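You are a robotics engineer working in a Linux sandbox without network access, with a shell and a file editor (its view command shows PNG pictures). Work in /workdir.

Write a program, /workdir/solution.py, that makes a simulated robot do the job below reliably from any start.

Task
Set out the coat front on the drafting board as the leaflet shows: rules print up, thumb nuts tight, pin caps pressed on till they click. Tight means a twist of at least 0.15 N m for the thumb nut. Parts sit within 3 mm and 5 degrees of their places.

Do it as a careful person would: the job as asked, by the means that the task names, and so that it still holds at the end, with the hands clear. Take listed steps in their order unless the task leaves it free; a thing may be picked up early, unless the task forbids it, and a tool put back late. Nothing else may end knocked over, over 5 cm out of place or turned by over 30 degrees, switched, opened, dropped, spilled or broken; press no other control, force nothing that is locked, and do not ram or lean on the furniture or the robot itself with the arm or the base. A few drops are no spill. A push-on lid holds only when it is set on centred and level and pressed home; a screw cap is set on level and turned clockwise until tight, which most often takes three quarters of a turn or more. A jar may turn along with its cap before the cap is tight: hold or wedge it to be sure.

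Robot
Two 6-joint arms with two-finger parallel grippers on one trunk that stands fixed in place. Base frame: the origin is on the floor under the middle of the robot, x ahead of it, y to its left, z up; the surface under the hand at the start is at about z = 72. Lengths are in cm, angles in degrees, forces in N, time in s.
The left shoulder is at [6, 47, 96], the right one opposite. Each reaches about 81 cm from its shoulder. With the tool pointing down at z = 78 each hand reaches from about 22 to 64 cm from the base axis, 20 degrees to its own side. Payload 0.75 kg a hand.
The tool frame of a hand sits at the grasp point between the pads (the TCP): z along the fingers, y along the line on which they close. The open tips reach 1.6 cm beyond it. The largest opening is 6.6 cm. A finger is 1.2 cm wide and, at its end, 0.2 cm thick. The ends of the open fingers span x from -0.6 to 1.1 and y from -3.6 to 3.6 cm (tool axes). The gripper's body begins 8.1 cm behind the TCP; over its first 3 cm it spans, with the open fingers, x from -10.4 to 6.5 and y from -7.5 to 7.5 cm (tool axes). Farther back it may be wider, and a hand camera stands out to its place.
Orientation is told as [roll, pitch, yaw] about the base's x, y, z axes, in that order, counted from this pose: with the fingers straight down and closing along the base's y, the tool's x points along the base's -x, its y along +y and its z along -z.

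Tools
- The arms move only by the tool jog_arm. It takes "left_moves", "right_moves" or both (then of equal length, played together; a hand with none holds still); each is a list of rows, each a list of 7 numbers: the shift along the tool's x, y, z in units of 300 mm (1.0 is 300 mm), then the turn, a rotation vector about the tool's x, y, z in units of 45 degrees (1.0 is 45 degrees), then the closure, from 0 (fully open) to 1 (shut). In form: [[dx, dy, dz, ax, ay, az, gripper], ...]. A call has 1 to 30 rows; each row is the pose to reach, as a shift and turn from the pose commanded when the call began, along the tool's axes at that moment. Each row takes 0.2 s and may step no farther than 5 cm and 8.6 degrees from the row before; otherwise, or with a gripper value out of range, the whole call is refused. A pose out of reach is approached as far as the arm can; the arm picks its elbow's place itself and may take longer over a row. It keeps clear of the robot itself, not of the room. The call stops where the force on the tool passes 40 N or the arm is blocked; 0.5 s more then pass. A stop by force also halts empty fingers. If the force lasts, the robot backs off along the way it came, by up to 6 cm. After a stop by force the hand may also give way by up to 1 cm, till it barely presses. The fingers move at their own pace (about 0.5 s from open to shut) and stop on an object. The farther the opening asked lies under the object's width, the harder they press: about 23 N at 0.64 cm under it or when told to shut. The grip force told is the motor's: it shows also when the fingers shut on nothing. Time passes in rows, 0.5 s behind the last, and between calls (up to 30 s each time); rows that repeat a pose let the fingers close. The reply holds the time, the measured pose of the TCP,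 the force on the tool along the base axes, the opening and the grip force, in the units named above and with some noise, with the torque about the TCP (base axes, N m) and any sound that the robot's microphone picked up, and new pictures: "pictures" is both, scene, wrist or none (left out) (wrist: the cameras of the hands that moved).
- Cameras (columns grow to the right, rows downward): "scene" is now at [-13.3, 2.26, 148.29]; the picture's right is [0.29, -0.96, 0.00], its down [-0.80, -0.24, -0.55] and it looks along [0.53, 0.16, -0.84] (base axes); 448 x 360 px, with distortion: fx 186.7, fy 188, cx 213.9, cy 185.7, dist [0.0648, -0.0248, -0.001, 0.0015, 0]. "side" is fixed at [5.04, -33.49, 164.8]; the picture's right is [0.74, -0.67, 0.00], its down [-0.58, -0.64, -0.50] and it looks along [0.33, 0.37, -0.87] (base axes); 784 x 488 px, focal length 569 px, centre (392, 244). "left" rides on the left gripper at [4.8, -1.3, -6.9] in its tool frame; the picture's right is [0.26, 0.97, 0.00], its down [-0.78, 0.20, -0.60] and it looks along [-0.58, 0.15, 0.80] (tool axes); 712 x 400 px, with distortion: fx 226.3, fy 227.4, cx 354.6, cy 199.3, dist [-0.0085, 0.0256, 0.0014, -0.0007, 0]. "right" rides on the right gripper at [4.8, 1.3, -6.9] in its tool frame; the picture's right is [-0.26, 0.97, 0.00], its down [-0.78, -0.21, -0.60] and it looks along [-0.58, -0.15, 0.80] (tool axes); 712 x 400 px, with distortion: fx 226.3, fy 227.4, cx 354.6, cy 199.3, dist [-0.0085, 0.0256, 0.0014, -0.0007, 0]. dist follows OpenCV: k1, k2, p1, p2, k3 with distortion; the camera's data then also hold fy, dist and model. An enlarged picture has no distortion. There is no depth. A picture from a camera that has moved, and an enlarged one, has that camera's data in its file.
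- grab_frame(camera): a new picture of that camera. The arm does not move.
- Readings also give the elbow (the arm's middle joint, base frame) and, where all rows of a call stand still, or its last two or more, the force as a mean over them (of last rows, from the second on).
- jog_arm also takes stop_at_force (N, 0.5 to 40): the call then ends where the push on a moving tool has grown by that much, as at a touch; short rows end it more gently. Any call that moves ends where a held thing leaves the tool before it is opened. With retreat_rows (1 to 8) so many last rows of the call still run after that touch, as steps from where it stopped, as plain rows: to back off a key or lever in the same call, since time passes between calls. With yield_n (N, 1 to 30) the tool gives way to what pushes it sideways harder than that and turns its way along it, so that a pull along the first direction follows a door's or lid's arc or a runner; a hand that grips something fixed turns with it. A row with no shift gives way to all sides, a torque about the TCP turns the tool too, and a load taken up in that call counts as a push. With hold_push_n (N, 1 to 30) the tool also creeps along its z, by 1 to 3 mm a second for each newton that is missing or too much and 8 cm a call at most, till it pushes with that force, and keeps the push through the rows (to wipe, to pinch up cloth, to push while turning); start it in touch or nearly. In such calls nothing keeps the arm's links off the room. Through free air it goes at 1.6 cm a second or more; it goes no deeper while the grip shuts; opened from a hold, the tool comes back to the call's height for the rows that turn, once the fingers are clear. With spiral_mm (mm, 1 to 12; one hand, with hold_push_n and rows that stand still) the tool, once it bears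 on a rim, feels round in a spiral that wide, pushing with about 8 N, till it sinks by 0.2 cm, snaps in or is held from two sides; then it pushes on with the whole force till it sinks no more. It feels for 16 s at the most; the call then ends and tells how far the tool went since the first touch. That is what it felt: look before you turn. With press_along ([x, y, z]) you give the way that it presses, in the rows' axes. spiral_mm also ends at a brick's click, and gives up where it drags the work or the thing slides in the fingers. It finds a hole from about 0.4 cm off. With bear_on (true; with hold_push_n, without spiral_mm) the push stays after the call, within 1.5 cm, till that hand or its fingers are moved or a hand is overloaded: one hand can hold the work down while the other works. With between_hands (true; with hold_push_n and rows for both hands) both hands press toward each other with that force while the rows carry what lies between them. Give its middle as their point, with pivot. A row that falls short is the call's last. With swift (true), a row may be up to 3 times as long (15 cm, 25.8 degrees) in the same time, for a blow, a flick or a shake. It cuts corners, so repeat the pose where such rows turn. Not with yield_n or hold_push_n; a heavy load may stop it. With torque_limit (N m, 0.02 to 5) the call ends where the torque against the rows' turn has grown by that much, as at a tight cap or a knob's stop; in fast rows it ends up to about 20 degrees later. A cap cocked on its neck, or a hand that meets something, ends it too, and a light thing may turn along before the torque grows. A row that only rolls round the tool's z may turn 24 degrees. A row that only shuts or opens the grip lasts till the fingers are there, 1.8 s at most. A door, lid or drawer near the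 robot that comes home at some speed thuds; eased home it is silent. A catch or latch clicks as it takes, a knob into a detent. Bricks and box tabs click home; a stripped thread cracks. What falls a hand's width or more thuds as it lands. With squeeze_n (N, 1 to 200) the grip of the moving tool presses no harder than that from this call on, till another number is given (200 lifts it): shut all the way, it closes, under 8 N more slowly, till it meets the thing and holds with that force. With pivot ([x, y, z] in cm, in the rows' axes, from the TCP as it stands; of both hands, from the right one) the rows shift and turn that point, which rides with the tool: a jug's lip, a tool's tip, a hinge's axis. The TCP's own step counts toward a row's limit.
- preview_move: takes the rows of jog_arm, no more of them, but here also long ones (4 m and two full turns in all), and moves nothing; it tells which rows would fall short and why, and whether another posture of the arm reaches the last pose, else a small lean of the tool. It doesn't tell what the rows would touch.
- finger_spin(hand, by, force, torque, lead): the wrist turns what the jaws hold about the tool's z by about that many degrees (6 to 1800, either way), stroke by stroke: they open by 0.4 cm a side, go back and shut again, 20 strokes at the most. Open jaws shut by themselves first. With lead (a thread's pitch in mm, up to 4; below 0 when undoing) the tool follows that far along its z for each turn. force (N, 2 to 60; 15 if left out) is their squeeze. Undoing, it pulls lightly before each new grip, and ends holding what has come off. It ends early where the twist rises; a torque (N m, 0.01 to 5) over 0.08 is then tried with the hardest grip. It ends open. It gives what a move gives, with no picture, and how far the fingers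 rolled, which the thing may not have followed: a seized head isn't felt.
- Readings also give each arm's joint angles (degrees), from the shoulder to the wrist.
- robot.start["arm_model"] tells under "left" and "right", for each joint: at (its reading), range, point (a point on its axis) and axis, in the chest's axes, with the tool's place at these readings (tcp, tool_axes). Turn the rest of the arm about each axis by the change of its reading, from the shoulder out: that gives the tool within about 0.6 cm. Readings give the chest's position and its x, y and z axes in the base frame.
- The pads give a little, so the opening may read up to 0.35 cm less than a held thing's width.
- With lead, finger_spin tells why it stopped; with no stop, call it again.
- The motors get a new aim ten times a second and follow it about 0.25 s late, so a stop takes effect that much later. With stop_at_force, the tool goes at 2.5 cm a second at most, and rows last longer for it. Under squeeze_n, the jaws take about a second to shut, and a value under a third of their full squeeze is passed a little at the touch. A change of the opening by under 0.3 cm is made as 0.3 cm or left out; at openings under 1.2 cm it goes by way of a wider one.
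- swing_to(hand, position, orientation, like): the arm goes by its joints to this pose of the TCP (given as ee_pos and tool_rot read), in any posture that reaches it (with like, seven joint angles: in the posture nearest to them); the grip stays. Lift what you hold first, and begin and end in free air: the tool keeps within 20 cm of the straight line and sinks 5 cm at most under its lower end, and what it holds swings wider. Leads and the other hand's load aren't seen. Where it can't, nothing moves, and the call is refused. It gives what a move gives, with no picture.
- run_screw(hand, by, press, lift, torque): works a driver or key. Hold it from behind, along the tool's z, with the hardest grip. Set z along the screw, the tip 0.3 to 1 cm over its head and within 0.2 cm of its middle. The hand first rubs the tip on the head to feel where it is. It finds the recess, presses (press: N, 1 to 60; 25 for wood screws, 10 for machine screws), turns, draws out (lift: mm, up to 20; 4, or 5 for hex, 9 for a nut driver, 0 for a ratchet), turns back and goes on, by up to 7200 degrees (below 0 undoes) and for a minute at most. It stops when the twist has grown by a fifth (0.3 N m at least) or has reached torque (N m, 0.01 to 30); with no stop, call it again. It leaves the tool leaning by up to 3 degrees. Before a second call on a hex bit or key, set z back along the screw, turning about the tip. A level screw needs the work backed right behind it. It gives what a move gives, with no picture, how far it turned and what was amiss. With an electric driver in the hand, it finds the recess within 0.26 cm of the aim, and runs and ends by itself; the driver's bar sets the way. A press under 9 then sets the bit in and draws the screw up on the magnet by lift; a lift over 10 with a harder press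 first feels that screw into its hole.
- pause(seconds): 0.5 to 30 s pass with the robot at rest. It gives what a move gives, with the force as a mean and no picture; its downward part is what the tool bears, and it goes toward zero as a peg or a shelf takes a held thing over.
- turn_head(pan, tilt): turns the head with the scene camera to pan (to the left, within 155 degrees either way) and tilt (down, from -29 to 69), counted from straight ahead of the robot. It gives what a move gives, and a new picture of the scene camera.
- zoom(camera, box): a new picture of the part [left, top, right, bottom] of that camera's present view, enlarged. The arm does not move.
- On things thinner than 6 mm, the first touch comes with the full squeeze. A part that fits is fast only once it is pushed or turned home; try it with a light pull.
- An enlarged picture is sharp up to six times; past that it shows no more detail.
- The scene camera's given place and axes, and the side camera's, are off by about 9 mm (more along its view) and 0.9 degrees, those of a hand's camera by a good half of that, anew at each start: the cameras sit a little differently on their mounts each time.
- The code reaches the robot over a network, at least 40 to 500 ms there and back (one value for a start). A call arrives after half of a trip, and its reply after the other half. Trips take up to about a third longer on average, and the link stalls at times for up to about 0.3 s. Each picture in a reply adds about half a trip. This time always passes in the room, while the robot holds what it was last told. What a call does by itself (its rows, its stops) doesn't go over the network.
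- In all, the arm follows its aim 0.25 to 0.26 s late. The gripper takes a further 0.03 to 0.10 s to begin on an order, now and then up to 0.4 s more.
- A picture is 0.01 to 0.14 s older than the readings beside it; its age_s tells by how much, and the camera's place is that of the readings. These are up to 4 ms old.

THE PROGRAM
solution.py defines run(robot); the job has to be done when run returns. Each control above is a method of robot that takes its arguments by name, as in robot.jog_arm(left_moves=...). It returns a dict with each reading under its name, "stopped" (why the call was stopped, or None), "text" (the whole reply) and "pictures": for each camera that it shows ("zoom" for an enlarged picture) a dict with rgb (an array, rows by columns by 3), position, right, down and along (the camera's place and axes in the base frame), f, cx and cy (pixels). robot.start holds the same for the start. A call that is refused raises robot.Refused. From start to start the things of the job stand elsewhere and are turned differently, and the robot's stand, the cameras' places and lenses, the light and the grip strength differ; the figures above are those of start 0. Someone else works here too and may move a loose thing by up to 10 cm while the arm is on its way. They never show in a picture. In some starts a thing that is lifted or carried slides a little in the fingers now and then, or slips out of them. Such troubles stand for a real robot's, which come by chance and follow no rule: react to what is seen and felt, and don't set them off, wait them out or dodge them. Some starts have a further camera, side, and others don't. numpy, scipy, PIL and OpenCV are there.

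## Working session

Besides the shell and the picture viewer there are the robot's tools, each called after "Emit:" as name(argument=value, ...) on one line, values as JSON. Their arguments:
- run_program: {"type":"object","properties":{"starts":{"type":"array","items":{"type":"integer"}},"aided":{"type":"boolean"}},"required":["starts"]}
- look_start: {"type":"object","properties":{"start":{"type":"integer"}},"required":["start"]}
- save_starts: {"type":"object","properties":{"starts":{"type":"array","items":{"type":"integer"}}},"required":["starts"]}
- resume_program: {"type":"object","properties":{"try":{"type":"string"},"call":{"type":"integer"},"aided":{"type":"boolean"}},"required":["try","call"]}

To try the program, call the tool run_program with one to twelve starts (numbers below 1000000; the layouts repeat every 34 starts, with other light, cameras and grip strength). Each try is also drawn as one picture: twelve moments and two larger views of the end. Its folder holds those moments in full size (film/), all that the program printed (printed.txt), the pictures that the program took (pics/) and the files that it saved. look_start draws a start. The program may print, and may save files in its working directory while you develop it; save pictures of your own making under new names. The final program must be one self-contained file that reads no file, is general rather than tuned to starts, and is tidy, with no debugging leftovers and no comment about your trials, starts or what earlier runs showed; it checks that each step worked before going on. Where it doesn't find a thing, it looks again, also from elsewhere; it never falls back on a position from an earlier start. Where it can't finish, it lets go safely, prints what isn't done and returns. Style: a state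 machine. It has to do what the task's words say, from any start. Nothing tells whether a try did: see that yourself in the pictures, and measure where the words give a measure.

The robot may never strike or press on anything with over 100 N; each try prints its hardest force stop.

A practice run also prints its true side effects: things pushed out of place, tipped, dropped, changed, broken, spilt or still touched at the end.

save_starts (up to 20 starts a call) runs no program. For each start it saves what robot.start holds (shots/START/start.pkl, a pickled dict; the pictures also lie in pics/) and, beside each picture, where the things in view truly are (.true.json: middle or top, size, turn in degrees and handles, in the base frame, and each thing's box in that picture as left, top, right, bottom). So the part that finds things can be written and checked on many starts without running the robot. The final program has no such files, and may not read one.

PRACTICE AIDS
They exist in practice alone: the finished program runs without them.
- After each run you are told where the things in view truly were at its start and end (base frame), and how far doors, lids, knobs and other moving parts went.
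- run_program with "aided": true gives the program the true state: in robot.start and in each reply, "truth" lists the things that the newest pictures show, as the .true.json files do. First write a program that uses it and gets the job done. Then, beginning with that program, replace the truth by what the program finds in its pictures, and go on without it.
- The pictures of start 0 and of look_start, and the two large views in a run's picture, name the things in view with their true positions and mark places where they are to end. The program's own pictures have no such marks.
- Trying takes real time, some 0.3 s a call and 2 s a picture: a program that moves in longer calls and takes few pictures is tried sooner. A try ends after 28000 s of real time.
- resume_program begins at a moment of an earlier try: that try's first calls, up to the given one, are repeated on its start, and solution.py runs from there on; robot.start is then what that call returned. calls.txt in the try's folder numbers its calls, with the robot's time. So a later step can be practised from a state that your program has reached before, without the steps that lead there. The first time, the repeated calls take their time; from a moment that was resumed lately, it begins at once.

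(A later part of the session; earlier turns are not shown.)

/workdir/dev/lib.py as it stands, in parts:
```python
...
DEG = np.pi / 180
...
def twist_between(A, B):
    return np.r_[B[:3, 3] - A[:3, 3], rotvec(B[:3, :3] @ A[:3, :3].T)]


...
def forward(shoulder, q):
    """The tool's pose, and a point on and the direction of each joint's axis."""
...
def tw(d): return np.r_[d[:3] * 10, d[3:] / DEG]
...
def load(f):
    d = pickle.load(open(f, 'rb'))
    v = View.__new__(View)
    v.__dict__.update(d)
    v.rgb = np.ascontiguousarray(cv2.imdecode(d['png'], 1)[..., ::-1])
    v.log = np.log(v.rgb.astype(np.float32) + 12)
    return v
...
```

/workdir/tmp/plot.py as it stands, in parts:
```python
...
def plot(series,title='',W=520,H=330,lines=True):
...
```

```bash
cd /workdir; cat src/40_arm.py src/45_setup.py
```

```text
# ----------------------------------------------------------------------------
# One arm: calibration against the board, and motion that allows for joint friction
# ----------------------------------------------------------------------------

FULL_OPENING = 6.6
WRIST_SPAN = 60.2


class Calibration:
    """Joint offsets, camera mount and base offset of one arm, from its pictures of the board."""
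    SPREAD = np.r_[np.full(6, 2.5 * DEG), np.full(3, 0.5), np.full(3, 0.6 * DEG),
                   1.5, 1.5, 1.0, 0.4 * DEG, 0.4 * DEG, 2 * DEG]
    MISFIT = np.linalg.inv(stiffness(0.04, 0.1))

    def __init__(self, shoulder):
        self.shoulder = shoulder
        self.x = np.zeros(18)
        self.sightings = []
        self.local = None

    def base(self):
        return nudged(flat(*self.shoulder), self.x[12:]) @ flat(*-self.shoulder)

    def modelled(self, q):
        return self.base() @ forward(self.shoulder, q + self.x[:6])[0]

    def leftover(self, T):
        """What the last picture showed beyond the model; it fades with the distance from there."""
        if self.local is None:
            return np.zeros(6)
        where, twist = self.local
        apart = twist_between(where, T)
        return twist * np.exp(-(apart[:3] @ apart[:3]) / 12 ** 2 - (apart[3:] @ apart[3:]) / 0.5 ** 2)

    def tool(self, q):
        T = self.modelled(q)
        return nudged(T, self.leftover(T))

    def joints(self, T, bend=1.0):
        """The joint readings at which the tool truly has the pose T."""
        plain = inv(self.base()) @ nudged(T, -self.leftover(T))
        return inverse(self.shoulder, plain, bend)[0] - self.x[:6]

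    def camera(self, tool, mount):
        return tool @ mount @ nudged(np.eye(4), self.x[6:12])

    def compare(self, sighting, board):
        """How far a sighting puts the board off, the derivative of that, and its uncertainty."""
        q, mount, seen, covariance = sighting
        base, origin = self.base(), board[:3, 3]
        tool, points, axes = forward(self.shoulder, q + self.x[:6])
        tool, points, axes = base @ tool, apply(base, points), axes @ base[:3, :3].T
        camera = self.camera(tool, mount)
        J = np.hstack([np.vstack([np.cross(axes, origin - points).T, axes.T]),
                       twists_about(camera[:3, 3], camera[:3, :3], origin),
                       twists_about(self.shoulder, np.eye(3), origin)])
        lever = twists_about(tool[:3, 3], np.eye(3), origin)
        weight = np.linalg.inv(covariance + lever @ self.MISFIT @ lever.T)
        return twist_between(camera @ seen, board), J, weight, lever

    def learn(self, view, fit, board):
        covariance = np.linalg.inv(fit.information + stiffness(20, 60))
        sighting = (view.q, view.mount, inv(view.camera) @ fit.T, covariance)
        self.sightings = self.sightings[:14] + self.sightings[14:][-40:] + [sighting]
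        for _ in range(3 if len(self.sightings) < 14 else 1):
            A, b = np.diag(self.SPREAD ** -2), -self.x / self.SPREAD ** 2
            for each in self.sightings:
                miss, J, weight, _ = self.compare(each, board)
                trust = 1 if len(self.sightings) < 4 else 1 / (1 + miss @ weight @ miss / 30)
                A += trust * J.T @ weight @ J
                b += trust * J.T @ weight @ miss
            self.x = self.x + np.linalg.solve(A, b)
        miss, _, weight, lever = self.compare(sighting, board)
        self.local = self.modelled(view.q), self.MISFIT @ lever.T @ weight @ miss


class Slack:
    """How far each joint's command must lead it: its sag under gravity, and friction against its motion."""

    def __init__(self):
        self.x = np.array([[0, 0, -1.3, 0.3], [0, -1.2, -1.3, 0.7], [0, -0.3, 0, 0.45],
                           [0, 0, 0, 0.15], [0, -0.3, 0, 0.15], [0, 0, 0, 0.25]])[:, [0, 1, 3]] * DEG
        self.P = np.tile(np.diag(np.array([0.05, 0.3, 0.15]) * DEG) ** 2, (6, 1, 1))

    def terms(self, shoulder, q, sense):
        tool, points, axes = forward(shoulder, q)
        masses = [(points[2], 1.0, 2), (points[3], 1.0, 3), ((points[3] + tool[:3, 3]) / 2, 1.6, 5)]
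        load = sum(weight * (np.arange(6) < carried_by) * np.einsum('ij,ij->i', axes, np.cross(at - points, -UP))
                   for at, weight, carried_by in masses)
        return np.c_[np.ones(6), load / [1, 150, 60, 16, 16, 1], sense]

    def lead(self, terms):
        return (self.x * terms).sum(1)

    def learn(self, terms, lead, joints):
        for j in np.flatnonzero(joints):
            self.P[j, 0, 0] += (0.05 * DEG) ** 2
            spread = self.P[j] @ terms[j]
            gain = spread / (terms[j] @ spread + (0.1 * DEG) ** 2)
            self.x[j] += gain * (lead[j] - self.x[j] @ terms[j])
            self.P[j] -= np.outer(gain, spread)

    def forget(self):
        self.x[:, 0] = 0
        self.P[:, 0, :] = self.P[:, :, 0] = 0
        self.P[:, 0, 0] = (self.x[:, 2] + 0.1 * DEG) ** 2


class Arm:
    """Moves one hand to true poses, and takes pictures with it."""

    def __init__(self, robot, name, board):
        self.robot, self.name, self.board = robot, name, board
        self.side = 1 if name == 'left' else -1
        self.shoulder = np.array([6.0, 47.0 * self.side, 96.0])
        self.calibration, self.slack = Calibration(self.shoulder), Slack()
        self.closure = 0.0
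        self.read(robot.start)
        self.lose_command()

    def read(self, reply):
        self.reply = reply
        roll, pitch, yaw = np.array(reply[self.name + '_tool_rot']) * DEG
        self.told = pose(rot(2, yaw) @ rot(1, pitch) @ rot(0, roll) @ DOWNWARD, reply[self.name + '_ee_pos'])
        q = np.array(reply[self.name + '_joint angles'])[[0, 1, 3, 4, 5, 6]] * DEG
        q[[0, 3, 5]] *= -self.side
        exact = inverse(self.shoulder, self.told, np.copysign(1, q[4]))[0]
        self.q = exact if np.abs(exact - q).max() < 0.6 * DEG else q
        self.opening = reply[self.name + '_opening']
        self.force = np.array(reply[self.name + '_contact_force'])

    def call(self, control, **arguments):
        self.read(getattr(self.robot, control)(**arguments))
        return self.reply

    def lose_command(self):
        """After the robot has set the command itself, it is estimated anew from the readings."""
        self.slack.forget()
        self.command = self.q + self.slack.lead(self.slack.terms(self.shoulder, self.q, np.zeros(6)))

    @property
    def tool(self):
        return self.calibration.tool(self.q)

    def set_opening(self, opening):
        self.closure = float(np.clip(1 - opening / FULL_OPENING, 0, 1))

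    def play(self, commands, **options):
        """Sends joint commands as rows of jog_arm; False if the call was cut short."""
        while len(commands):
            start = inv(forward(self.shoulder, self.command)[0])
            steps = [start @ forward(self.shoulder, q)[0] for q in commands[:30]]
            rows = [np.r_[T[:3, 3] / 30, rotvec(T[:3, :3]) / (45 * DEG), self.closure].tolist() for T in steps]
            reply = self.call('jog_arm', **{self.name + '_moves': rows}, **options)
            self.command, commands = commands[:30][-1], commands[30:]
            if reply['stopped'] or 'out of reach' in reply['text'] or 'hold_push_n' in options:
                self.lose_command()
                return False
        return True

    def route(self, start, goal, pace):
        """Joint angles along a straight line of the TCP, one for each row, easing out at the end."""
        A, B = forward(self.shoulder, start)[0], forward(self.shoulder, goal)[0]
        way = twist_between(A, B)
        length = max(np.linalg.norm(way[:3]) / pace, np.linalg.norm(way[3:]) / (6.5 * DEG),
                     np.abs(goal - start)[[0, 3, 4, 5]].sum() / (7.5 * DEG))
        if length <= 0.35:
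            return [goal]
        count = int(np.ceil(length + 1.2))
        steps = np.minimum(1, np.minimum(np.arange(count) * 0.5 + 0.6, np.arange(count)[::-1] * 0.5 + 0.25))
        path = []
        for share in np.cumsum(steps)[:-1] / steps.sum():
            between = start + share * (goal - start)
            T = forward(self.shoulder, between)[0]
            T[:3, 3] = A[:3, 3] + share * way[:3]
            wrist = T[:3, 3] - HAND * T[:3, 2] - self.shoulder
            T[:3, 3] -= wrist * max(0, 1 - WRIST_SPAN / np.linalg.norm(wrist))
            q = inverse(self.shoulder, T, np.copysign(1, between[4]))[0]
            path.append(between + wrap(q - between))
        return path + [goal]

    def move(self, *goals, pace=4.0, touching=False, dwell=0, **options):
        """Goes through the true tool poses given; pace is in cm for each row."""
        path, before = [self.q], self.q
        for goal in goals:
            target = self.calibration.joints(goal)
            target[2] = max(target[2], 20 * DEG)
            path += self.route(path[-1], target, pace)
        lead, moved, commands = self.command - self.q, np.zeros(6, bool), []
        for previous, q in zip(path, path[1:]):
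            moving = np.abs(q - previous) > 0.025 * DEG
            terms = self.slack.terms(self.shoulder, q, np.sign(q - previous))
            lead = np.where(moving, self.slack.lead(terms), lead)
            moved = moving
            commands.append(q + lead)
        whole = self.play(self.within_limits(commands) + commands[-1:] * dwell, **options)
        if whole and not touching:
            self.slack.learn(terms, self.command - self.q, moved)
        trace_move(self, before, path[-1], terms, moved, whole and not touching)  #D
        return whole

    def within_limits(self, commands):
        """Halves the steps that are too long for one row."""
        result, waiting = [self.command], commands[::-1]
        while waiting:
            way = twist_between(forward(self.shoulder, result[-1])[0], forward(self.shoulder, waiting[-1])[0])
            if np.linalg.norm(way[:3]) < 4.7 and np.linalg.norm(way[3:]) < 8 * DEG:
                result.append(waiting.pop())
            else:
                waiting.append((result[-1] + waiting[-1]) / 2)
        return result[1:]

    def settle(self, goal, cm=0.08, degrees=0.6, tries=6):
        """Corrects the pose until the readings agree with the goal."""
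        for _ in range(tries):
            miss = twist_between(self.tool, goal)
            if np.linalg.norm(miss[:3]) < cm and np.linalg.norm(miss[3:]) < degrees * DEG:
                return True
            self.move(goal, pace=1.0)
        return False

    def wait(self, rows=1, **options):
        return self.play([self.command] * rows, **options)

    def swing(self, T):
        """Goes by the joints to a pose as the robot reads it; this also makes the command known."""
        R = T[:3, :3] @ DOWNWARD
        angles = np.array([np.arctan2(R[2, 1], R[2, 2]), -np.arcsin(R[2, 0]), np.arctan2(R[1, 0], R[0, 0])])
        q = inverse(self.shoulder, T)[0]
        like = np.insert(q * [-self.side, 1, 1, -self.side, 1, -self.side], 2, 0)
        self.call('swing_to', hand=self.name, position=T[:3, 3].tolist(),
                  orientation=(angles / DEG).tolist(), like=(like / DEG).tolist())
        self.command = q

    def place_view(self, view):
        view.tool = self.calibration.tool(view.q)
        view.camera = self.calibration.camera(view.tool, view.mount)

    def snapshot(self):
        """The hand camera's view, from the last reply if that has one."""
        if self.name not in self.reply.get('pictures', {}):
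            self.wait(pictures='wrist')
        view = View(self.reply.pop('pictures')[self.name])
        view.q, view.opening = self.q, self.opening
        view.mount = inv(forward(self.shoulder, self.q)[0]) @ view.told
        self.place_view(view)
        return view

    def enlarge(self, view, point, radius):
        """An enlarged picture of what lies within radius of a point; the hand has not moved since view."""
        half = np.clip(radius * view.focal[0] / max(apply(inv(view.camera), point)[2], 3), 34, 150) * np.array([1.78, 1])
        corner = np.clip(view.project(point) - half, 0, np.array(view.rgb.shape[1::-1]) - 2 * half)
        box = np.r_[corner, corner + 2 * half].astype(int).tolist()
        close = View(self.robot.zoom(camera=self.name, box=box)['pictures']['zoom'])
        drift = view.camera @ inv(view.told) @ close.told @ inv(view.camera)
        close.camera, close.tool, close.opening = drift @ view.camera, drift @ view.tool, view.opening
        return close

    def look(self):
        """A view whose camera pose is corrected by the board, if enough of that is in sight."""
        view = self.snapshot()
        fit = fit_edges(view, self.board, self.board.T, stiffness(0.5, 1.0), (6, 3, 2))
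        if fit.agreeing > 40 and fit.share > 0.55:
            self.calibration.learn(view, fit, self.board.T)
            self.place_view(view)
        view.board_fit = fit  #D
        return view


def comfortable(q, span, longest=59.5):
    """Whether postures keep away from the joints' ends and from the singular ones."""
    return ((span < longest) & (np.abs(q[..., 0]) < 150 * DEG) & (q[..., 1] > -70 * DEG) & (q[..., 1] < 68.5 * DEG)
            & (q[..., 2] < 160 * DEG) & (np.abs(q[..., 3]) < 120 * DEG) & (q[..., 4] > 14 * DEG)
            & (q[..., 4] < 120 * DEG) & (np.abs(q[..., 5]) < 168 * DEG))


def poses(R, p):
    T = np.zeros(np.broadcast_shapes(R.shape[:-2], p.shape[:-1]) + (4, 4))
    T[..., :3, :3], T[..., :3, 3], T[..., 3, 3] = R, p, 1
    return T


def carry(T, points):
    """The points under each of many poses."""
    return points @ np.swapaxes(T[..., :3, :3], -1, -2) + T[..., None, :3, 3]


def find_board(robot, board):
    """Finds the board with the head camera; the world frame is then tied to this pose."""
    for pan, tilt in ((10, 52), (-20, 50), (35, 50), (5, 38)):
        wide = View(robot.turn_head(pan=pan, tilt=tilt)['pictures']['scene'])
        size = np.array(wide.rgb.shape[1::-1])
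        for y in (14, -14, 42):
            centre = np.array([46.0, y, BOARD_Z])
            corner = np.clip(wide.project(centre) - size / 5, 0, size * 0.6)
            box = np.r_[corner, corner + size * 0.4].astype(int).tolist()
            view = View(robot.zoom(camera='scene', box=box)['pictures']['zoom'])
            for guess in board.guesses(view, centre, 42)[:4]:
                fit = fit_edges(view, board, guess, stiffness(1, 1), (8, 4, 2))
                keep(view, 'scene'); log('board', fit.seen, fit.agreeing, fit.T[:3, 3], heading(fit.T[:2, 0]) / DEG)  #D
                if fit.agreeing > 230 and fit.share > 0.55:
                    board.T = flat(*fit.T[:2, 3], BOARD_Z, heading(fit.T[:2, 0]))
                    return True
    return False


def viewpoints(arm, mount, count):
    """Widely differing, safe tool poses from which the hand camera sees the board."""
    random, board, n = np.random.default_rng(0), arm.board.T, 6000
    ys = sorted([board[1, 3] - 6 * arm.side, 46 * arm.side if arm.side > 0 else -30])
    places = random.uniform([26, ys[0], 82], [board[0, 3] + 4, ys[1], 102], (n, 3))
    angles = random.uniform([-180, -20, -20], [180, 45, 20], (n, 3)) * DEG
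    T = poses(tool_down(angles[:, 0], angles[:, 1]) @ rot(0, angles[:, 2]), places)
    q, span = inverse(arm.shoulder, T)
    good = comfortable(q, span, 57.5) & (np.abs(q[:, 3]) < 60 * DEG) & (q[:, 4] > 25 * DEG)
    T, q = T[good], q[good]
    body = carry(T, gripper_points(FULL_OPENING)[::2])
    rear = (board[:2, :2] @ rectangle((0, 0), *BOARD_SIZE).T)[0].max() + board[0, 3]
    good = ((body[..., 2] > 81) & (body[..., 0] < rear - 2) & ((body[..., 0] > 23) | (body[..., 2] > 90))).all(1)
    marks = apply(board, grid(np.linspace(-15, 15, 5), np.linspace(-10, 10, 4), [0]))
    cameras = T @ mount
    seen = np.einsum('nji,nmj->nmi', cameras[:, :3, :3], marks - cameras[:, None, :3, 3])
    x, y = (seen[..., k] / np.maximum(seen[..., 2], 0.01) for k in (0, 1))
    in_sight = ((np.abs(x) < 1.25) & (y > -0.83) & ((y < -0.1) | ((np.abs(x) < 0.35) & (y < 0.6)))).mean(1)
    sight_line = cameras[:, :3, 3] - board[:3, 3]
    distance = np.linalg.norm(sight_line, axis=1)
    good &= (in_sight > 0.65) & (sight_line[:, 2] > 0.55 * distance) & (distance < 46)
    T, q = T[good], q[good] * [2, 2, 1.5, 1, 1, 0.6]
    chosen = [np.argmin((distance - 30 * in_sight)[good])]
    while len(chosen) < min(count, len(T)):
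        chosen.append(np.linalg.norm(q[:, None] - q[chosen], axis=2).min(1).argmax())
    tour = chosen[:1]
    while len(tour) < len(chosen):
        tour.append(min(set(chosen) - set(tour), key=lambda k: np.abs(q[k] - q[tour[-1]]).max()))
    return T[tour]


def calibrate(arm):
    """Shows the board to the hand camera from many postures; False if too few views fit."""
    random = np.random.default_rng(0)
    for T in viewpoints(arm, arm.snapshot().mount, 14):
        arm.move(T, pictures='wrist')
        view = arm.snapshot()
        doubt = 1 / (1 + len(arm.calibration.sightings))
        for attempt in range(25):
            jolt = np.zeros(6) if attempt == 0 else random.normal(size=6) * [2, 2, 1, 0.03, 0.03, 0.05] * doubt ** 0.5
            reaches = (28, 14, 7, 3, 2) if doubt > 0.2 or attempt else (10, 5, 3, 2)
            fit = fit_edges(view, arm.board, nudged(arm.board.T, jolt), stiffness(1, 2), reaches)
            if fit.agreeing > 120 and fit.share > 0.7:
                arm.calibration.learn(view, fit, arm.board.T)
                break
        view.marks = view.marks[-1:]; n = keep(view, 'cal_' + arm.name); log(n, arm.name, 'cal', attempt, fit.seen, fit.agreeing, tw(twist_between(arm.board.T, fit.T)), arm.q / DEG, arm.reply['time'])  #D
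    log(arm.name, 'x', arm.calibration.x[:6] / DEG, tw(arm.calibration.x[6:12]), tw(arm.calibration.x[12:]), '\n', arm.slack.x.T / DEG)  #D
    return len(arm.calibration.sightings) >= 7
```

```bash
cd /workdir; cat src/50_parts.py src/debug.py dev/x_base.py
```

```text
# ----------------------------------------------------------------------------
# What the parts look like. A part's frame: middle of its underside, z up
# ----------------------------------------------------------------------------

class Shape:
    """An edge model with a colour: log red and log blue over green, which sheen pales."""
    OUTLINE, CREASE, HOLE, BARE = range(4)

    def __init__(self, name, chroma, palest, levels=(0, 9)):
        self.name, self.chroma, self.palest, self.levels = name, np.array(chroma, np.float32), palest, levels

    def likeness(self, logs, slack=1.0):
        chroma, level = logs[..., ::2] - logs[..., 1:2], logs.mean(-1)
        share = np.clip(chroma @ self.chroma / (self.chroma @ self.chroma + 1e-9), self.palest, 1.5)
        off = ((chroma - share[..., None] * self.chroma) ** 2).sum(-1) + (level - np.clip(level, *self.levels)) ** 2
        spread = slack * (0.09 + 0.07 * share * np.linalg.norm(self.chroma))
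        return np.exp(-0.5 * off / spread ** 2) * np.minimum(0.3 + share, 1) ** 2

    def image(self, view):
        return view.log

    def score(self, profiles, at, kinds, scale):
        logs = cv2.blur(profiles, (3, 1))
        level, like = np.exp(logs), self.likeness(logs, 2.3)
        bright = level.mean(-1)
        step = np.linalg.norm(level[:, at - 2] - level[:, at + 2], axis=-1) / (bright[:, 12:-12].max(1)[:, None] + 30)
        inside, outside = np.maximum(like[:, at - 4], like[:, at - 7]), like[:, at + 5]
        member = np.minimum(inside * 3, 1)
        darker = np.clip(3 * (1 - bright[:, at + 3] / bright[:, at - 3]), 0, 1)
        gate = np.choose(kinds[:, None], [member * np.clip(1.3 - outside / (inside + 0.02), 0.2, 1),
                                          member * 0.6, member * (0.3 + 0.7 * darker), np.full(inside.shape, 0.5)])
        return step, np.clip((step - 0.04) / 0.2, 0, 1) * gate


class Plate(Shape):
    """A flat rule with holes."""
    height = 0.5

    def __init__(self, name, outline, holes, *colour):
        super().__init__(name, *colour)
        self.outline, self.holes = np.array(outline), np.c_[holes, np.zeros((len(holes), 2))]
        self.rim = polyline(outline, 0.3, True)
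        self.bores = np.vstack([polyline(circle(hole[:2], 0.355, 12, 0, -2 * np.pi), 1, True) for hole in self.holes])

    def edges(self, view, T):
        top, bottom = (view.project(apply(T, self.rim[:, :3] + z * UP)) for z in (self.height, 0))
        facing = ((apply(inv(T), view.camera[:3, 3]) - self.rim[:, :3]) * self.rim[:, 6:]).sum(1) > 0
        run = view.project(apply(T, self.rim[:, :3] + 0.01 * self.rim[:, 3:6])) - bottom
        depth = np.abs(((top - bottom) * run[:, ::-1]) @ [1, -1]) / (np.linalg.norm(run, axis=1) + 1e-9)
        deep = facing & (depth > 3)
        groups = [(self.rim[~facing], 1, self.OUTLINE), (self.rim[facing & ~deep], 0.5, self.OUTLINE),
                  (self.rim[deep], 0, self.OUTLINE), (self.rim[deep], 1, self.CREASE), (self.bores, 1, self.HOLE)]
        return visible(view, T, [(rows + np.r_[0, 0, share * self.height, np.zeros(6)], kind) for rows, share, kind in groups])

    def paint(self, mask, view, T):
        for z in (0, self.height):
            fill(mask, view.project(apply(T, self.rim[:, :3] + z * UP)))

    def guesses(self, view, centre, half):
        """Poses within half of centre at which the colour matches the outline; best first."""
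        scale, size = 3, int(3 * np.abs(self.outline).max() + 6)
        plan, points = likeness_plan(self, view, centre + self.height * UP, half + size / scale, scale)
        found = []
        for yaw in np.arange(0, 180 if self.symmetric else 360, 4) * DEG:
            drawing = np.zeros((2 * size + 1, 2 * size + 1), np.float32)
            fill(drawing, (self.outline @ rot(2, yaw)[:2, :2].T * scale)[:, ::-1] + size)
            around = cv2.dilate(drawing, np.ones((5, 5))) - drawing
            match = cv2.matchTemplate(plan, drawing / drawing.sum() - 0.8 * around / around.sum(), cv2.TM_CCORR)
            found += [(value, yaw, points[row + size, column + size]) for value, row, column in peaks(match, 2, 5)]
        result = []
        for value, yaw, point in sorted(found, key=lambda entry: -entry[0]):
            if value > 0.06 and all(np.linalg.norm(point - T[:3, 3]) > 2.5 for T in result):
                result.append(flat(*point[:2], centre[2], yaw))
        return result[:4] + [T @ flat(0, 0, 0, np.pi) for T in result[:4] if self.symmetric and self.lopsided]

    @property
    def symmetric(self):
        return len(self.outline) == 4

    @property
    def lopsided(self):
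        return abs(self.holes[:, 0].sum()) > 0.1


class Round(Shape):
    """A turned part: convex pieces, each given by its profile of (radius, z); the first has the colour."""

    def __init__(self, name, profiles, sides, face, *colour):
        super().__init__(name, *colour)
        self.sides = sides
        self.pieces = [np.vstack([np.c_[circle((0, 0), r, sides), np.full(sides, z)] for r, z in profile]) for profile in profiles]
        self.radius, self.height = self.pieces[0][:, 0].max(), self.pieces[0][:, 2].max()
        self.middle = (self.pieces[0][:, 2].min() + self.height) / 2
        self.face = [(polyline(outline, 0.14, True) + np.r_[self.height * UP, np.zeros(6)], kind) for outline, kind in face]

    def hulls(self, view, T):
        for piece in self.pieces:
            pixels = view.project(apply(T, piece)).astype(np.float32)
            order = cv2.convexHull(pixels, returnPoints=False).ravel()
            yield piece[order], pixels[order]

    def edges(self, view, T):
        hulls, groups = list(self.hulls(view, T)), []

        def depth_in(hull, rows):
            return np.array([cv2.pointPolygonTest(hull, tuple(u), True) for u in view.project(apply(T, rows[:, :3]))])

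        for k, (corners, _) in enumerate(hulls):
            steps = np.roll(corners, -1, 0) - corners
            ends = np.cumsum(np.linalg.norm(steps, axis=1))
            marks = np.arange(0.07, ends[-1], 0.14)
            at = np.searchsorted(ends, marks)
            along = steps[at] / np.linalg.norm(steps[at], axis=1, keepdims=True)
            points = corners[at] + steps[at] - along * (ends[at] - marks)[:, None]
            rows = np.c_[points, along, points - corners.mean(0)]
            for _, other in hulls[:k] + hulls[k + 1:]:
                rows = rows[depth_in(other, rows) < -1.5]
            groups.append((rows, self.BARE if k else self.OUTLINE))
        if apply(inv(T), view.camera[:3, 3])[2] > self.height + 1:
            groups += [(rows[depth_in(hulls[0][1], rows) > 3], kind) for rows, kind in self.face]
        return visible(view, T, groups)

    def paint(self, mask, view, T):
        for _, pixels in self.hulls(view, T):
            fill(mask, pixels)

    def spots(self, view, centre, half):
        """Middles of round patches of the colour within half of centre; best first."""
        scale = 5
        plan, points = likeness_plan(self, view, centre + self.middle * UP, half, scale)
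        blob = cv2.GaussianBlur(plan, (0, 0), 0.55 * self.radius * scale) - cv2.GaussianBlur(plan, (0, 0), 1.5 * self.radius * scale)
        return [points[row, column] for value, row, column in peaks(blob, 12, int(1.6 * self.radius * scale)) if value > 0.07]

    def guesses(self, view, centre, half):
        return [flat(*point - self.middle * UP) for point in self.spots(view, centre, half)]


def visible(view, T, groups):
    """Edge points in sight as fit_edges takes them, from groups of (rows, kind)."""
    rows = np.vstack([group for group, _ in groups])
    kinds = np.concatenate([np.full(len(group), kind) for group, kind in groups])
    seen = view.shows(apply(T, rows[:, :3]), 0.08)
    return rows[seen, :3], rows[seen, 3:6], rows[seen, 6:], kinds[seen]


def fill(mask, pixels):
    cv2.fillPoly(mask, [np.round(np.clip(pixels, -3000, 3000) * 16).astype(np.int32)], 1, shift=4)


def peaks(image, count, apart):
    image = image.copy()
    for _ in range(count):
        row, column = np.unravel_index(image.argmax(), image.shape)
        yield image[row, column], row, column
        cv2.circle(image, (int(column), int(row)), apart, -1, -1)


def likeness_plan(shape, view, centre, half, scale):
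    """Seen from above, how like the shape's colour each point is; 0 where it is out of sight."""
    logs, points = view.plan(view.log, centre, half, scale)
    coarse = points[::3, ::3]
    seen = view.shows(coarse.reshape(-1, 3), 0.3).reshape(coarse.shape[:2]).astype(np.float32)
    return (shape.likeness(logs) * cv2.resize(seen, logs.shape[:2])).astype(np.float32), points


def armhole_outline():
    t = np.linspace(0, 1, 60)[:, None]
    spine = (1 - t) ** 3 * [-5.7, 0] + 3 * t * (1 - t) * ((1 - t) * [-2.17, -6.9] + t * [2.73, -1.15]) + t ** 3 * [5.7, 0]
    mask = np.zeros((700, 1600), np.uint8)
    for centre, radius in [(point, 0.7) for point in spine] + [(spine[0], 1.05), (spine[-1], 1.05)]:
        cv2.circle(mask, tuple(np.round((centre + [8, 5]) * 100).astype(int).tolist()), round(radius * 100), 1, -1)
    contour = cv2.findContours(mask, cv2.RETR_EXTERNAL, cv2.CHAIN_APPROX_NONE)[0][0]
    return cv2.approxPolyDP(contour, 1.6, True)[::-1, 0] / 100 - [8, 5], spine


def straight(name, length, holes, *colour):
    return Plate(name, rectangle((0, 0), length, 2.0), holes, *colour)


LONG = straight('long rule', 28.8, [-13, -7.6, 1.6, 13], (0.59, -0.70), 0.65)
TOP_RULE = straight('top rule', 16.2, [-6.5, -0.4, 6.5], (0, 0), 1, (5.2, 9))
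CHEST_RULE = straight('chest rule', 16.2, [-6.5, 6.5], (0.85, -0.11), 0.4)
WAIST_RULE = straight('waist rule', 16.2, [-6.5, 6.5], (-0.42, 0.36), 0.4)
POCKET_RULE = straight('pocket rule', 16.2, [-6.5, 6.5], (0.09, -0.85), 0.3)
LAPEL = straight('lapel rule', 23.9, [-10.74, 10.74], (-0.6, -0.48), 0.6)
ARMHOLE = Plate('armhole template', armhole_outline()[0], [-5.7, 5.7], (0.36, 0.62), 0.25)
NUT = Round('thumb nut', [[(1.3, 0.5), (1.3, 1.5)]], 12,
            [(circle((0, 0), 1.3, 12), Shape.CREASE), (circle((0, 0), 0.33, 20)[::-1], Shape.HOLE)], (0.27, -1.15), 0.5)
CAP = Round('pin cap', [[(0.8, 0), (0.8, 1.5), (0.773, 1.6), (0.7, 1.673), (0.6, 1.7)]], 32, [], (0, 0), 1, (3.0, 4.6))
PEG = Round('button peg', [[(0.8, 1.2), (0.8, 2.75), (0.767, 2.875), (0.675, 2.967), (0.55, 3.0)],
                           [(0.26, 0), (0.4, 0.1), (0.4, 1.2)]], 32, [], (0.45, 0.2), 0.22)

import pickle, time, os, traceback
np.set_printoptions(precision=2, suppress=True, linewidth=200)
_OUT = open('out.txt', 'a') if not os.environ.get('OFFLINE') else None
_MOVES = []
_N = [0]
def log(*a):
    print(*a, file=_OUT, flush=True)
def tw(d): return np.r_[d[:3] * 10, d[3:] / DEG]
def trace_move(arm, before, goal, terms, moved, free):
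    _MOVES.append((arm.name, before, goal, arm.q, arm.command, terms, moved, free, arm.reply['time'], arm.force, arm.slack.x.copy()))
def dump(name, obj):
    pickle.dump(obj, open(name, 'wb'))
def keep(view, tag, **extra):
    _N[0] += 1
    os.makedirs('v', exist_ok=True)
    d = {k: v for k, v in view.__dict__.items() if k in ('focal', 'centre', 'dist', 'told', 'camera', 'tool', 'opening', 'q', 'mount', 'marks')}
    d['png'] = cv2.imencode('.png', view.rgb[..., ::-1])[1]
    d.update(extra)
    dump('v/%04d_%s.pkl' % (_N[0], tag), d)
    return _N[0]
def load(f):
    d = pickle.load(open(f, 'rb'))
    v = View.__new__(View)
    v.__dict__.update(d)
    v.rgb = np.ascontiguousarray(cv2.imdecode(d['png'], 1)[..., ::-1])
    v.log = np.log(v.rgb.astype(np.float32) + 12)
    return v
def drawn(v, z=1):
    im = cv2.resize(v.rgb[..., ::-1], None, fx=z, fy=z, interpolation=cv2.INTER_CUBIC)
    for u, ok in getattr(v, 'marks', []):
        for a, g in zip(u, ok):
            a = np.clip((a + .5) * z - .5, -50, 5000)
            cv2.circle(im, (int(round(a[0] * 16)), int(round(a[1] * 16))), 14, (255, 255, 0) if g else (0, 0, 255), -1, cv2.LINE_AA, 4)
    return im
class Counted:
    def __init__(self, robot):
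        self._robot, self.start, self.Refused, self.n, self.last = robot, robot.start, robot.Refused, 0, robot.start
    def __getattr__(self, name):
        def call(**a):
            self.n += 1
            try: r = getattr(self._robot, name)(**a)
            except self.Refused as e:
                log('REFUSED', name, e); raise
            if 'left_joint angles' in r: self.last = {k: r.get(k) for k in ('time', 'left_joint angles', 'right_joint angles')}
            t = r['text']
            _TEXT.write('#%d %s %s\n%s\n' % (self.n, name, {k: (len(v), np.round(v[-1], 4).tolist()) if k.endswith('_moves') else v for k, v in a.items()}, t)); _TEXT.flush()
            return r
        return call
_TEXT = open('text.txt', 'a') if not os.environ.get('OFFLINE') else None
def _key(r): return np.r_[r['time'], r['left_joint angles'], r['right_joint angles']]
def checkpoint(robot, state, tag=''):
    names = {id(v): k for k, v in globals().items() if isinstance(v, (type, Shape))}
    class P(pickle.Pickler):
        def persistent_id(self, o): return 'robot' if o is robot else ('drop' if isinstance(o, View) else names.get(id(o)))
    os.makedirs('ck', exist_ok=True)
    with open('ck/%05d.pkl' % robot.n, 'wb') as f: P(f).dump(state)
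    with open('ck/index.txt', 'a') as f: print(robot.n, *_key(robot.last), file=f)
    log('== checkpoint call', robot.n, 't', robot.last['time'], tag)
def restore(robot):
    import glob
    if robot.start['time'] < 1: return None
    best = (9e9,)
    for f in glob.glob('/workdir/runs/*/ck/index.txt'):
        for row in np.loadtxt(f, ndmin=2):
            best = min(best, (np.abs(row[1:] - _key(robot.start)).sum(), f, int(row[0])))
    log('restore', best)
    robot.n = best[2]
    return unpickle(best[1].replace('index.txt', '%05d.pkl' % best[2]), robot)
def unpickle(path, robot=None):
    class U(pickle.Unpickler):
        def persistent_load(self, k): return robot if k == 'robot' else None if k == 'drop' else globals()[k]
    return U(open(path, 'rb')).load()
def prepare(robot):
    state = restore(robot)
    if state: return state
    board = Board()
    arms = {n: Arm(robot, n, board) for n in ('left', 'right')}
    for a in arms.values(): a.swing(parked(a))
    assert find_board(robot, board)
    things = true_things(robot, board)
    for a in arms.values():
        a.read(robot.pause(seconds=.5))
        calibrate(a)
        a.move(raised(a.tool, 8), parked(a))
    state = dict(board=board, L=arms['left'], R=arms['right'], things=things)
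    checkpoint(robot, state, 'calibrated')
    return state
def parked(a): return pose(tool_down(0), (30, 50 * a.side, 100))
def zoomed(arm, view, point, radius):
    u = view.project(point)
    r = max(radius * view.focal[0] / apply(inv(view.camera), point)[2], 33)
    lo, hi = np.maximum(u - r * np.array([1.3, 1]), 0), np.minimum(u + r * np.array([1.3, 1]), [712, 400])
    z = View(arm.robot.zoom(camera=arm.name, box=[int(x) for x in np.r_[lo, hi]])['pictures']['zoom'])
    z.q, z.opening, z.mount = view.q, view.opening, view.mount
    arm.place_view(z)
    return z
def aim(arm, point, yaw, tilt, dist):
    R = tool_down(yaw * DEG, tilt * DEG)
    return pose(R, point - R @ (np.array([4.8, -1.3 * arm.side, -6.9]) + dist * np.array([-0.3, 0.08 * arm.side, 0.95])))
def true_things(robot, board):
    st = robot.start['truth'] + robot.grab_frame(camera='scene')['truth']
    seen = {}
    for t in st: seen[(t['name'], tuple(np.round(t['centre'])))] = t
    b = [t for t in seen.values() if t['name'] == 'drafting board'][0]
    E = board.T @ inv(flat(*b['centre'][:2], BOARD_Z, b['yaw'] * DEG))
    return [(t['name'], E @ flat(*t['centre'], t['yaw'] * DEG), t['tilt']) for t in seen.values()]

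def find(things, name, k=0): return [T for n, T, _ in things if n == name][k]
def hold_at(x, z, yaw, tilt):
    R = tool_down(yaw * DEG, tilt * DEG)
    low = (gripper_points(2) @ R.T)[:12, 2].min()
    return pose(R, np.array([x, 0, z - low]) - TIP * R[:, 2] * [1, 1, 0])
def status(a, tag, *more):
    log(tag, 't', a.reply['time'], 'tcp', a.tool[:3, 3], 'F', a.force, 'Tq', a.reply[a.name + '_ft_torque'], 'open', a.opening, 'grip', a.reply[a.name + '_grasp_force'], a.reply['stopped'], *more)
def refit(a, shape, P, tag, prior=stiffness(.5, 3), reaches=(12, 6, 3, 2), zoom=False):
    v = a.look()
    if zoom: v = a.enlarge(v, apply(P, [0, 0, shape.middle]), 2.0); reaches = (40, 20, 10, 5, 3, 2)
    f = fit_edges(v, shape, P, prior, reaches)
    log(keep(v, tag), tag, f.seen, '%.2f' % f.share, 'moved', tw(twist_between(P, f.T)), 'at', f.T[:3, 3])
    return f.T, v
def in_hand(a, shape, H, tag, zoom=False):
    a.board.covers.append((shape, a.tool @ inv(H)))
    v = a.look(); bf = v.board_fit
    a.board.covers.pop()
    f = best_fit(v, shape, v.tool @ inv(H), np.r_[.2, .2, .15, 2 * DEG, 2 * DEG, (10 if shape is NUT else 2) * DEG], 16)
    s0 = f.share
    if zoom:
        w = a.enlarge(v, apply(f.T, [0, 0, shape.middle]), 1.8)
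        f = fit_edges(w, shape, w.tool @ inv(v.tool) @ f.T, stiffness(.2, 3), (8, 4, 3, 2)); v = w
    H2 = inv(f.T) @ v.tool
    log(keep(v, tag), tag, f.seen, '%.2f %.2f' % (s0, f.share), 'hold change', tw(twist_between(H, H2)), 'board', bf.seen, bf.agreeing, tw(twist_between(a.board.T, bf.T)))
    return H2
def pick(a, shape, P, H, width):
    a.set_opening(width + 1.4)
    a.move(raised(P @ H, 12), dwell=1, pictures='wrist')
    P, _ = refit(a, shape, P, 'far', np.diag(np.r_[1, 1, .3, DEG, DEG, 5 * DEG] ** -2.))
    a.move(raised(P @ H, 3), dwell=1, pictures='wrist')
    P, _ = refit(a, shape, P, 'near', np.diag(np.r_[1, 1, .2, DEG, DEG, 5 * DEG] ** -2.))
    a.move(P @ H, pace=1.5); a.settle(P @ H, 0.1, 1, 3); status(a, 'down', tw(twist_between(P @ H, a.tool)))
    a.set_opening(0); a.wait(3); status(a, 'shut', tw(twist_between(P @ H, a.tool)))
    H = inv(P) @ a.tool
    a.move(raised(a.tool, 5), pace=2, pictures='wrist'); status(a, 'lifted')
    return in_hand(a, shape, H, 'lifted', isinstance(shape, Round))
def best_hold(a, P, G, xs, yaws, tilts, z):
    best = None
    for x in xs:
        for yaw in yaws:
            for tilt in tilts:
                H = hold_at(x, z, yaw, tilt)
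                q, span = inverse(a.shoulder, np.array([P @ H, raised(P @ H, 6), G @ H, raised(G @ H, 4)]))
                c = abs(tilt) + 2 * abs(x - 2 * np.cos(yaw * DEG) * -1) + .05 * np.abs(q[:, 5] / DEG).max()
                if comfortable(q, span, 59).all() and (best is None or c < best[0]): best = (c, x, yaw, tilt, span, H)
    log('hold', best and best[:5])
    return best and best[-1]
def put_rule(a, shape, G, H, top):
    a.move(raised(G, top + 2.5) @ H, raised(G, top + .4) @ H, dwell=1, pictures='wrist')
    H = in_hand(a, shape, H, 'over')
    a.settle(raised(G, top + .3) @ H); a.wait(pictures='wrist')
    H = in_hand(a, shape, H, 'settled')
    status(a, 'start', tw(twist_between(G, a.tool @ inv(H))))
    a.move(raised(G, -.5) @ H, pace=.3, touching=True, dwell=1, pictures='wrist'); status(a, 'down', tw(twist_between(G, a.tool @ inv(H))))
    H2 = in_hand(a, shape, H, 'down')
    a.set_opening(3.2); a.wait(3); a.move(raised(a.tool, 8), pace=2, pictures='wrist')
    a.board.covers.append((shape, G))
    refit(a, shape, G, 'placed', np.diag(np.r_[.05, .05, .3, 1 * DEG, 1 * DEG, .2 * DEG] ** -2.))
def truth_of(a, name, near):
    t = [t for t in a.robot.grab_frame(camera=a.name)['truth'] if t['name'] == name]
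    return t and (lambda t: (t['centre'], t['yaw'], t['tilt']))(min(t, key=lambda t: np.linalg.norm(np.array(t['centre']) - near)))
def extra(r): return {k: v for k, v in r.items() if not any(s in k for s in ('left', 'right', 'chest', 'text', 'truth', 'time', 'head', 'pictures')) and v is not None}
def put_round(a, shape, G, H, yaw):
    def goal(z):
        Z = inv(H); Z = flat(0, 0, 0, yaw - heading(-H[:2, 0]))
        return raised(G, z) @ Z @ H
    a.move(goal(4), goal(.6), dwell=1, pictures='wrist')
    H = in_hand(a, shape, H, 'over', True)
    a.settle(goal(.25), .05); a.wait(pictures='wrist')
    H = in_hand(a, shape, H, 'settled', True); a.settle(goal(.25), .06); status(a, 'start', (a.tool @ inv(H))[:3, 3] - G[:3, 3])
    return H, goal(0)
```

```bash
cd /workdir; cat dev/x5.py dev/x4.py; cat tmp/plot.py tmp/v2.py tmp/sub.py; python3 - <<'E'
import pickle,numpy as np
d=pickle.load(open('runs/020_start0/stairs.pkl','rb'))
for k,v in d.items(): print(k,len(v))
E
```

```text
def run(robot):
    robot = Counted(robot)
    S = prepare(robot); a = S['R']; a.read(robot.pause(seconds=.5))
    a.move(pose(tool_down(50 * DEG), (38, -2, 84)))
    D = {}
    for name, d in [('q%d' % j, np.eye(6)[j]) for j in range(6)] + [('all', np.array([1, -1, 1, 1, 1, 1.]))]:
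        if name == 'q1': d = -d
        c = a.command.copy(); a.play([c + d * 2 * DEG] * 2); rec = [(a.command, a.q)]
        c = a.command.copy()
        for k in range(1, 25):
            a.play([c + d * .03 * DEG * k]); rec.append((a.command, a.q))
        c = a.command.copy()
        for k in range(1, 25):
            a.play([c - d * .1 * DEG * k]); rec.append((a.command, a.q))
        D[name] = np.array(rec)
    dump('stairs.pkl', D)
def run(robot):
    robot = Counted(robot)
    S = prepare(robot); L, R, board, things = S['L'], S['R'], S['board'], S['things']
    for a, sh, n, k, G, top in ((L, LONG, 'long drafting rule', 1, flat(.5, FRONT, 0), 2.3), (L, LONG, 'long drafting rule', 0, flat(.5, SIDE, 0), 2.3),
                           (R, POCKET_RULE, 'pocket line rule', 0, flat(POCKET, 0, .5, -np.pi / 2), 1.3)):
        if a is R: L.move(parked(L)); R.read(robot.pause(seconds=.5))
        P = find(things, n, k) @ flat(0, 0, -.3); G = board.T @ G
        H = pick(a, sh, P, best_hold(a, P, G, range(-4, 5), (0, 180), range(-30, 35, 5), 0.05), 2.0)
        put_rule(a, sh, G, H, top); log(truth_of(a, n, G[:3, 3]))
    checkpoint(robot, S, 'pocket')
    P = flat(*find(things, 'thumb nut', 0)[:2, 3], 72.8, 40 * DEG)
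    H = pick(a, NUT, P, hold_at(0, .6, 0, 0), 2.6)
    G = flat(*apply(board.T, [POCKET, SIDE, 1.8]), 0)
    H, g = put_round(a, NUT, G, H, 150 * DEG)
    a.move(raised(g, -1.0), pace=.3, touching=True, dwell=1); status(a, 'down', (a.tool @ inv(H))[:3, 3] - G[:3, 3], truth_of(a, 'thumb nut', G[:3, 3]))
    for stroke in range(5):
        g = a.tool
        for k in range(1, 7):
            c = nudged(g, np.r_[0, 0, 0, 0, 0, -35 * DEG * k]); c[2, 3] = a.tool[2, 3] - .3
            ok = a.move(c, touching=True, torque_limit=.3); status(a, 'turn %d' % (35 * k), a.q[5] / DEG, extra(a.reply), truth_of(a, 'thumb nut', G[:3, 3]))
            if not ok: break
        a.set_opening(3.6); a.wait(3)
        if not ok: break
        a.move(pose(g[:3, :3], a.tool[:3, 3])); a.set_opening(0); a.wait(3)
    a.move(raised(a.tool, 6), pictures='wrist'); refit(a, NUT, raised(G, -.8), 'nut', zoom=True)
    checkpoint(robot, S, 'nut')
    P = flat(*find(things, 'pin cap', 0)[:2, 3], 72.8, 10 * DEG)
    H = pick(a, CAP, P, hold_at(0, .6, 0, 12), 1.6)
    G = flat(*apply(board.T, [WAIST, SIDE, 1.8]), 0)
    H, g = put_round(a, CAP, G, H, 60 * DEG)
    for z in (-.3, -.6, -1, -1.5, -2, -2.5, -3):
        a.move(raised(g, z), pace=.3, touching=True, dwell=1); status(a, 'cap %.1f' % z, (a.tool @ inv(H))[:3, 3] - G[:3, 3], extra(a.reply), truth_of(a, 'pin cap', G[:3, 3]))
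    a.wait(pictures='wrist'); in_hand(a, CAP, H, 'cap down', True)
    a.move(raised(a.tool, 0)); a.set_opening(3); a.wait(3); a.move(raised(a.tool, 6), pictures='wrist'); refit(a, CAP, raised(G, -.8), 'cap', zoom=True)
    P = find(things, 'button peg', 0); P = flat(*P[:2, 3], P[2, 3] - 1.5, 30 * DEG)
    H = pick(a, PEG, P, hold_at(0, 1.6, 0, 28), 1.6)
    G = flat(*apply(board.T, [*BUTTONHOLES[1], 0]), 0)
    H, g = put_round(a, PEG, G, H, 48 * DEG)
    for z in (-.3, -.6, -1, -1.5, -2, -2.5):
        a.move(raised(g, z), pace=.3, touching=True, dwell=1); status(a, 'peg %.1f' % z, (a.tool @ inv(H))[:3, 3] - G[:3, 3], extra(a.reply), truth_of(a, 'button peg', G[:3, 3]))
    a.move(raised(a.tool, 0)); a.set_opening(3); a.wait(3); a.move(raised(a.tool, 6), pictures='wrist'); refit(a, PEG, raised(G, -1.2), 'peg', zoom=True)
import cv2,numpy as np
COL=[(0,0,255),(0,160,0),(255,0,0),(0,160,200),(200,0,200),(160,160,0),(0,0,0)]
def plot(series,title='',W=520,H=330,lines=True):
    im=np.full((H,W,3),255,np.uint8); X=np.concatenate([s[0] for s in series]);Y=np.concatenate([s[1] for s in series])
    x0,x1,y0,y1=X.min(),X.max()+1e-9,Y.min(),Y.max()+1e-9
    P=lambda x,y:(int(45+(x-x0)/(x1-x0)*(W-55)),int(H-25-(y-y0)/(y1-y0)*(H-50)))
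    for t in np.linspace(0,1,6):
        y=y0+t*(y1-y0);x=x0+t*(x1-x0);cv2.line(im,P(x0,y),P(x1,y),(225,225,225));cv2.putText(im,'%.2f'%y,(0,P(x0,y)[1]),0,.38,0);cv2.putText(im,'%.2f'%x,(P(x,y0)[0]-20,H-6),0,.38,0)
    for k,(xs,ys) in enumerate(series):
        p=[P(x,y) for x,y in zip(xs,ys)]
        for a,b in zip(p,p[1:]):
            if lines: cv2.line(im,a,b,COL[k%7],1,16)
        for a in p: cv2.circle(im,a,2,COL[k%7],-1)
    cv2.putText(im,title,(50,14),0,.5,0); return im
import sys,glob,os
os.environ['OFFLINE']='1'
sys.path[:0]=['dev','tmp']
from lib import *
from mont import mont
fs=[f for p in sys.argv[3:] for f in sorted(glob.glob(p))]
mont([drawn(load(f)) for f in fs],'tmp/m1.png',int(sys.argv[1]),int(sys.argv[2]) or None,[f[5:8]+f[14:].replace('/v/',' ')[:-4] for f in fs])
def sub(f,a,b):
    t=open(f).read(); assert t.count(a)==1,(f,a,t.count(a)); open(f,'w').write(t.replace(a,b))
def cut(f,a,b,new):
    t=open(f).read(); i=t.index(a); j=t.index(b,i+1) if b else len(t); open(f,'w').write(t[:i]+new+t[j:])
q0 49
q1 49
q2 49
q3 49
q4 49
q5 49
all 49
```

View /workdir/start0/pics/000_side.png

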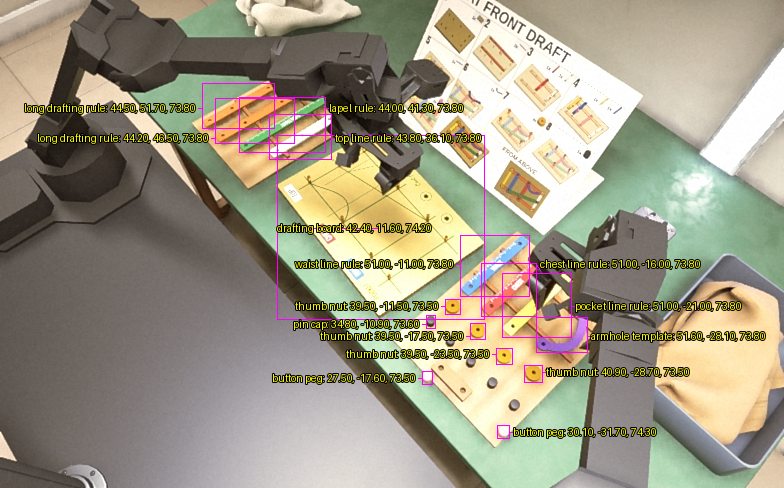

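```bash
cd /workdir; cat > tmp/s1.py <<'E'
import os,sys
os.environ['OFFLINE']='1'; sys.path[:0]=['dev','tmp']
from lib import *
from plot import plot
D=pickle.load(open('runs/020_start0/stairs.pkl','rb'))
sh=np.array([6,-47,96.])
ims=[]
for k in ['q0','q1','q2','all']:
    r=D[k]
    C=[forward(sh,c)[0] for c in r[:,0]]; Q=[forward(sh,c)[0] for c in r[:,1]]
    c=np.array([tw(twist_between(C[0],T)) for T in C]); q=np.array([tw(twist_between(Q[0],T)) for T in Q])
    n=np.arange(len(r))
    ims.append(np.hstack([plot([(n,q[:,i]) for i in range(3)]+[(n,c[:,i]) for i in range(3)],k+' pos mm (rgb meas)'),
       plot([(n,(r[:,1,i]-r[0,1,i])/DEG) for i in range(6)],k+' joints'),
       plot([(n,(r[:,0,i]-r[:,1,i])/DEG) for i in range(6)],k+' lead')]))
cv2.imwrite('tmp/m1.png',np.vstack(ims))
E
python3 tmp/s1.py; grep -A32 '^#60 ' runs/020_start0/text.txt | cut -c1-400 | head -40
```

```text
#60 jog_arm {'right_moves': (1, [0.0001, 0.001, -0.0, -0.0, -0.0, -0.0007, 0.0])}
time: 193.7
left_ee_pos: [28.96, 50.47, 100.21]
left_tool_rot: [-1.8, 0.2, 2.6]
left_contact_force: [-0.5, 0.3, -0.2]
left_ft_torque: [0.02, 0.01, 0.02]
left_opening: 6.6
left_grasp_force: 0.1
left_joint angles: [-10.1, -22.7, 0.0, 123.8, 1.8, 79.3, -7.9]
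left_elbow: [-0.01, 45.9, 126.01]
right_ee_pos: [35.01, 0.14, 83.59]
right_tool_rot: [-2.5, -0.3, 52.2]
right_contact_force: [-1.7, -4.2, 1.6]
right_ft_torque: [-0.05, 0.08, -0.07]
right_opening: 6.6
right_grasp_force: 0.1
right_joint angles: [59.3, 48.5, 0.0, 56.8, -2.6, 74.8, 7.7]
right_elbow: [19.49, -24.29, 111.39]
right joints allow a turn about the tool's z of: [160.0, -180.0]
chest position: [0.0, 0.01, 95.99]
chest axes: [[1.0, 0.0, 0.0], [0.0, 1.0, 0.0], [0.0, 0.0, 1.0]]
head pan, tilt: [10.0, 52.0]
#61 jog_arm {'right_moves': (1, [0.0001, 0.001, -0.0, -0.0, -0.0, -0.0007, 0.0])}
time: 194.5
left_ee_pos: [28.96, 50.47, 100.21]
left_tool_rot: [-1.8, 0.2, 2.6]
left_contact_force: [0.6, -0.7, 0.4]
left_ft_torque: [0.0, -0.02, -0.01]
left_opening: 6.6
left_grasp_force: 0.0
left_joint angles: [-10.1, -22.7, 0.0, 123.8, 1.8, 79.3, -7.9]
left_elbow: [-0.01, 45.9, 126.01]
right_ee_pos: [34.98, 0.19, 83.58]
```

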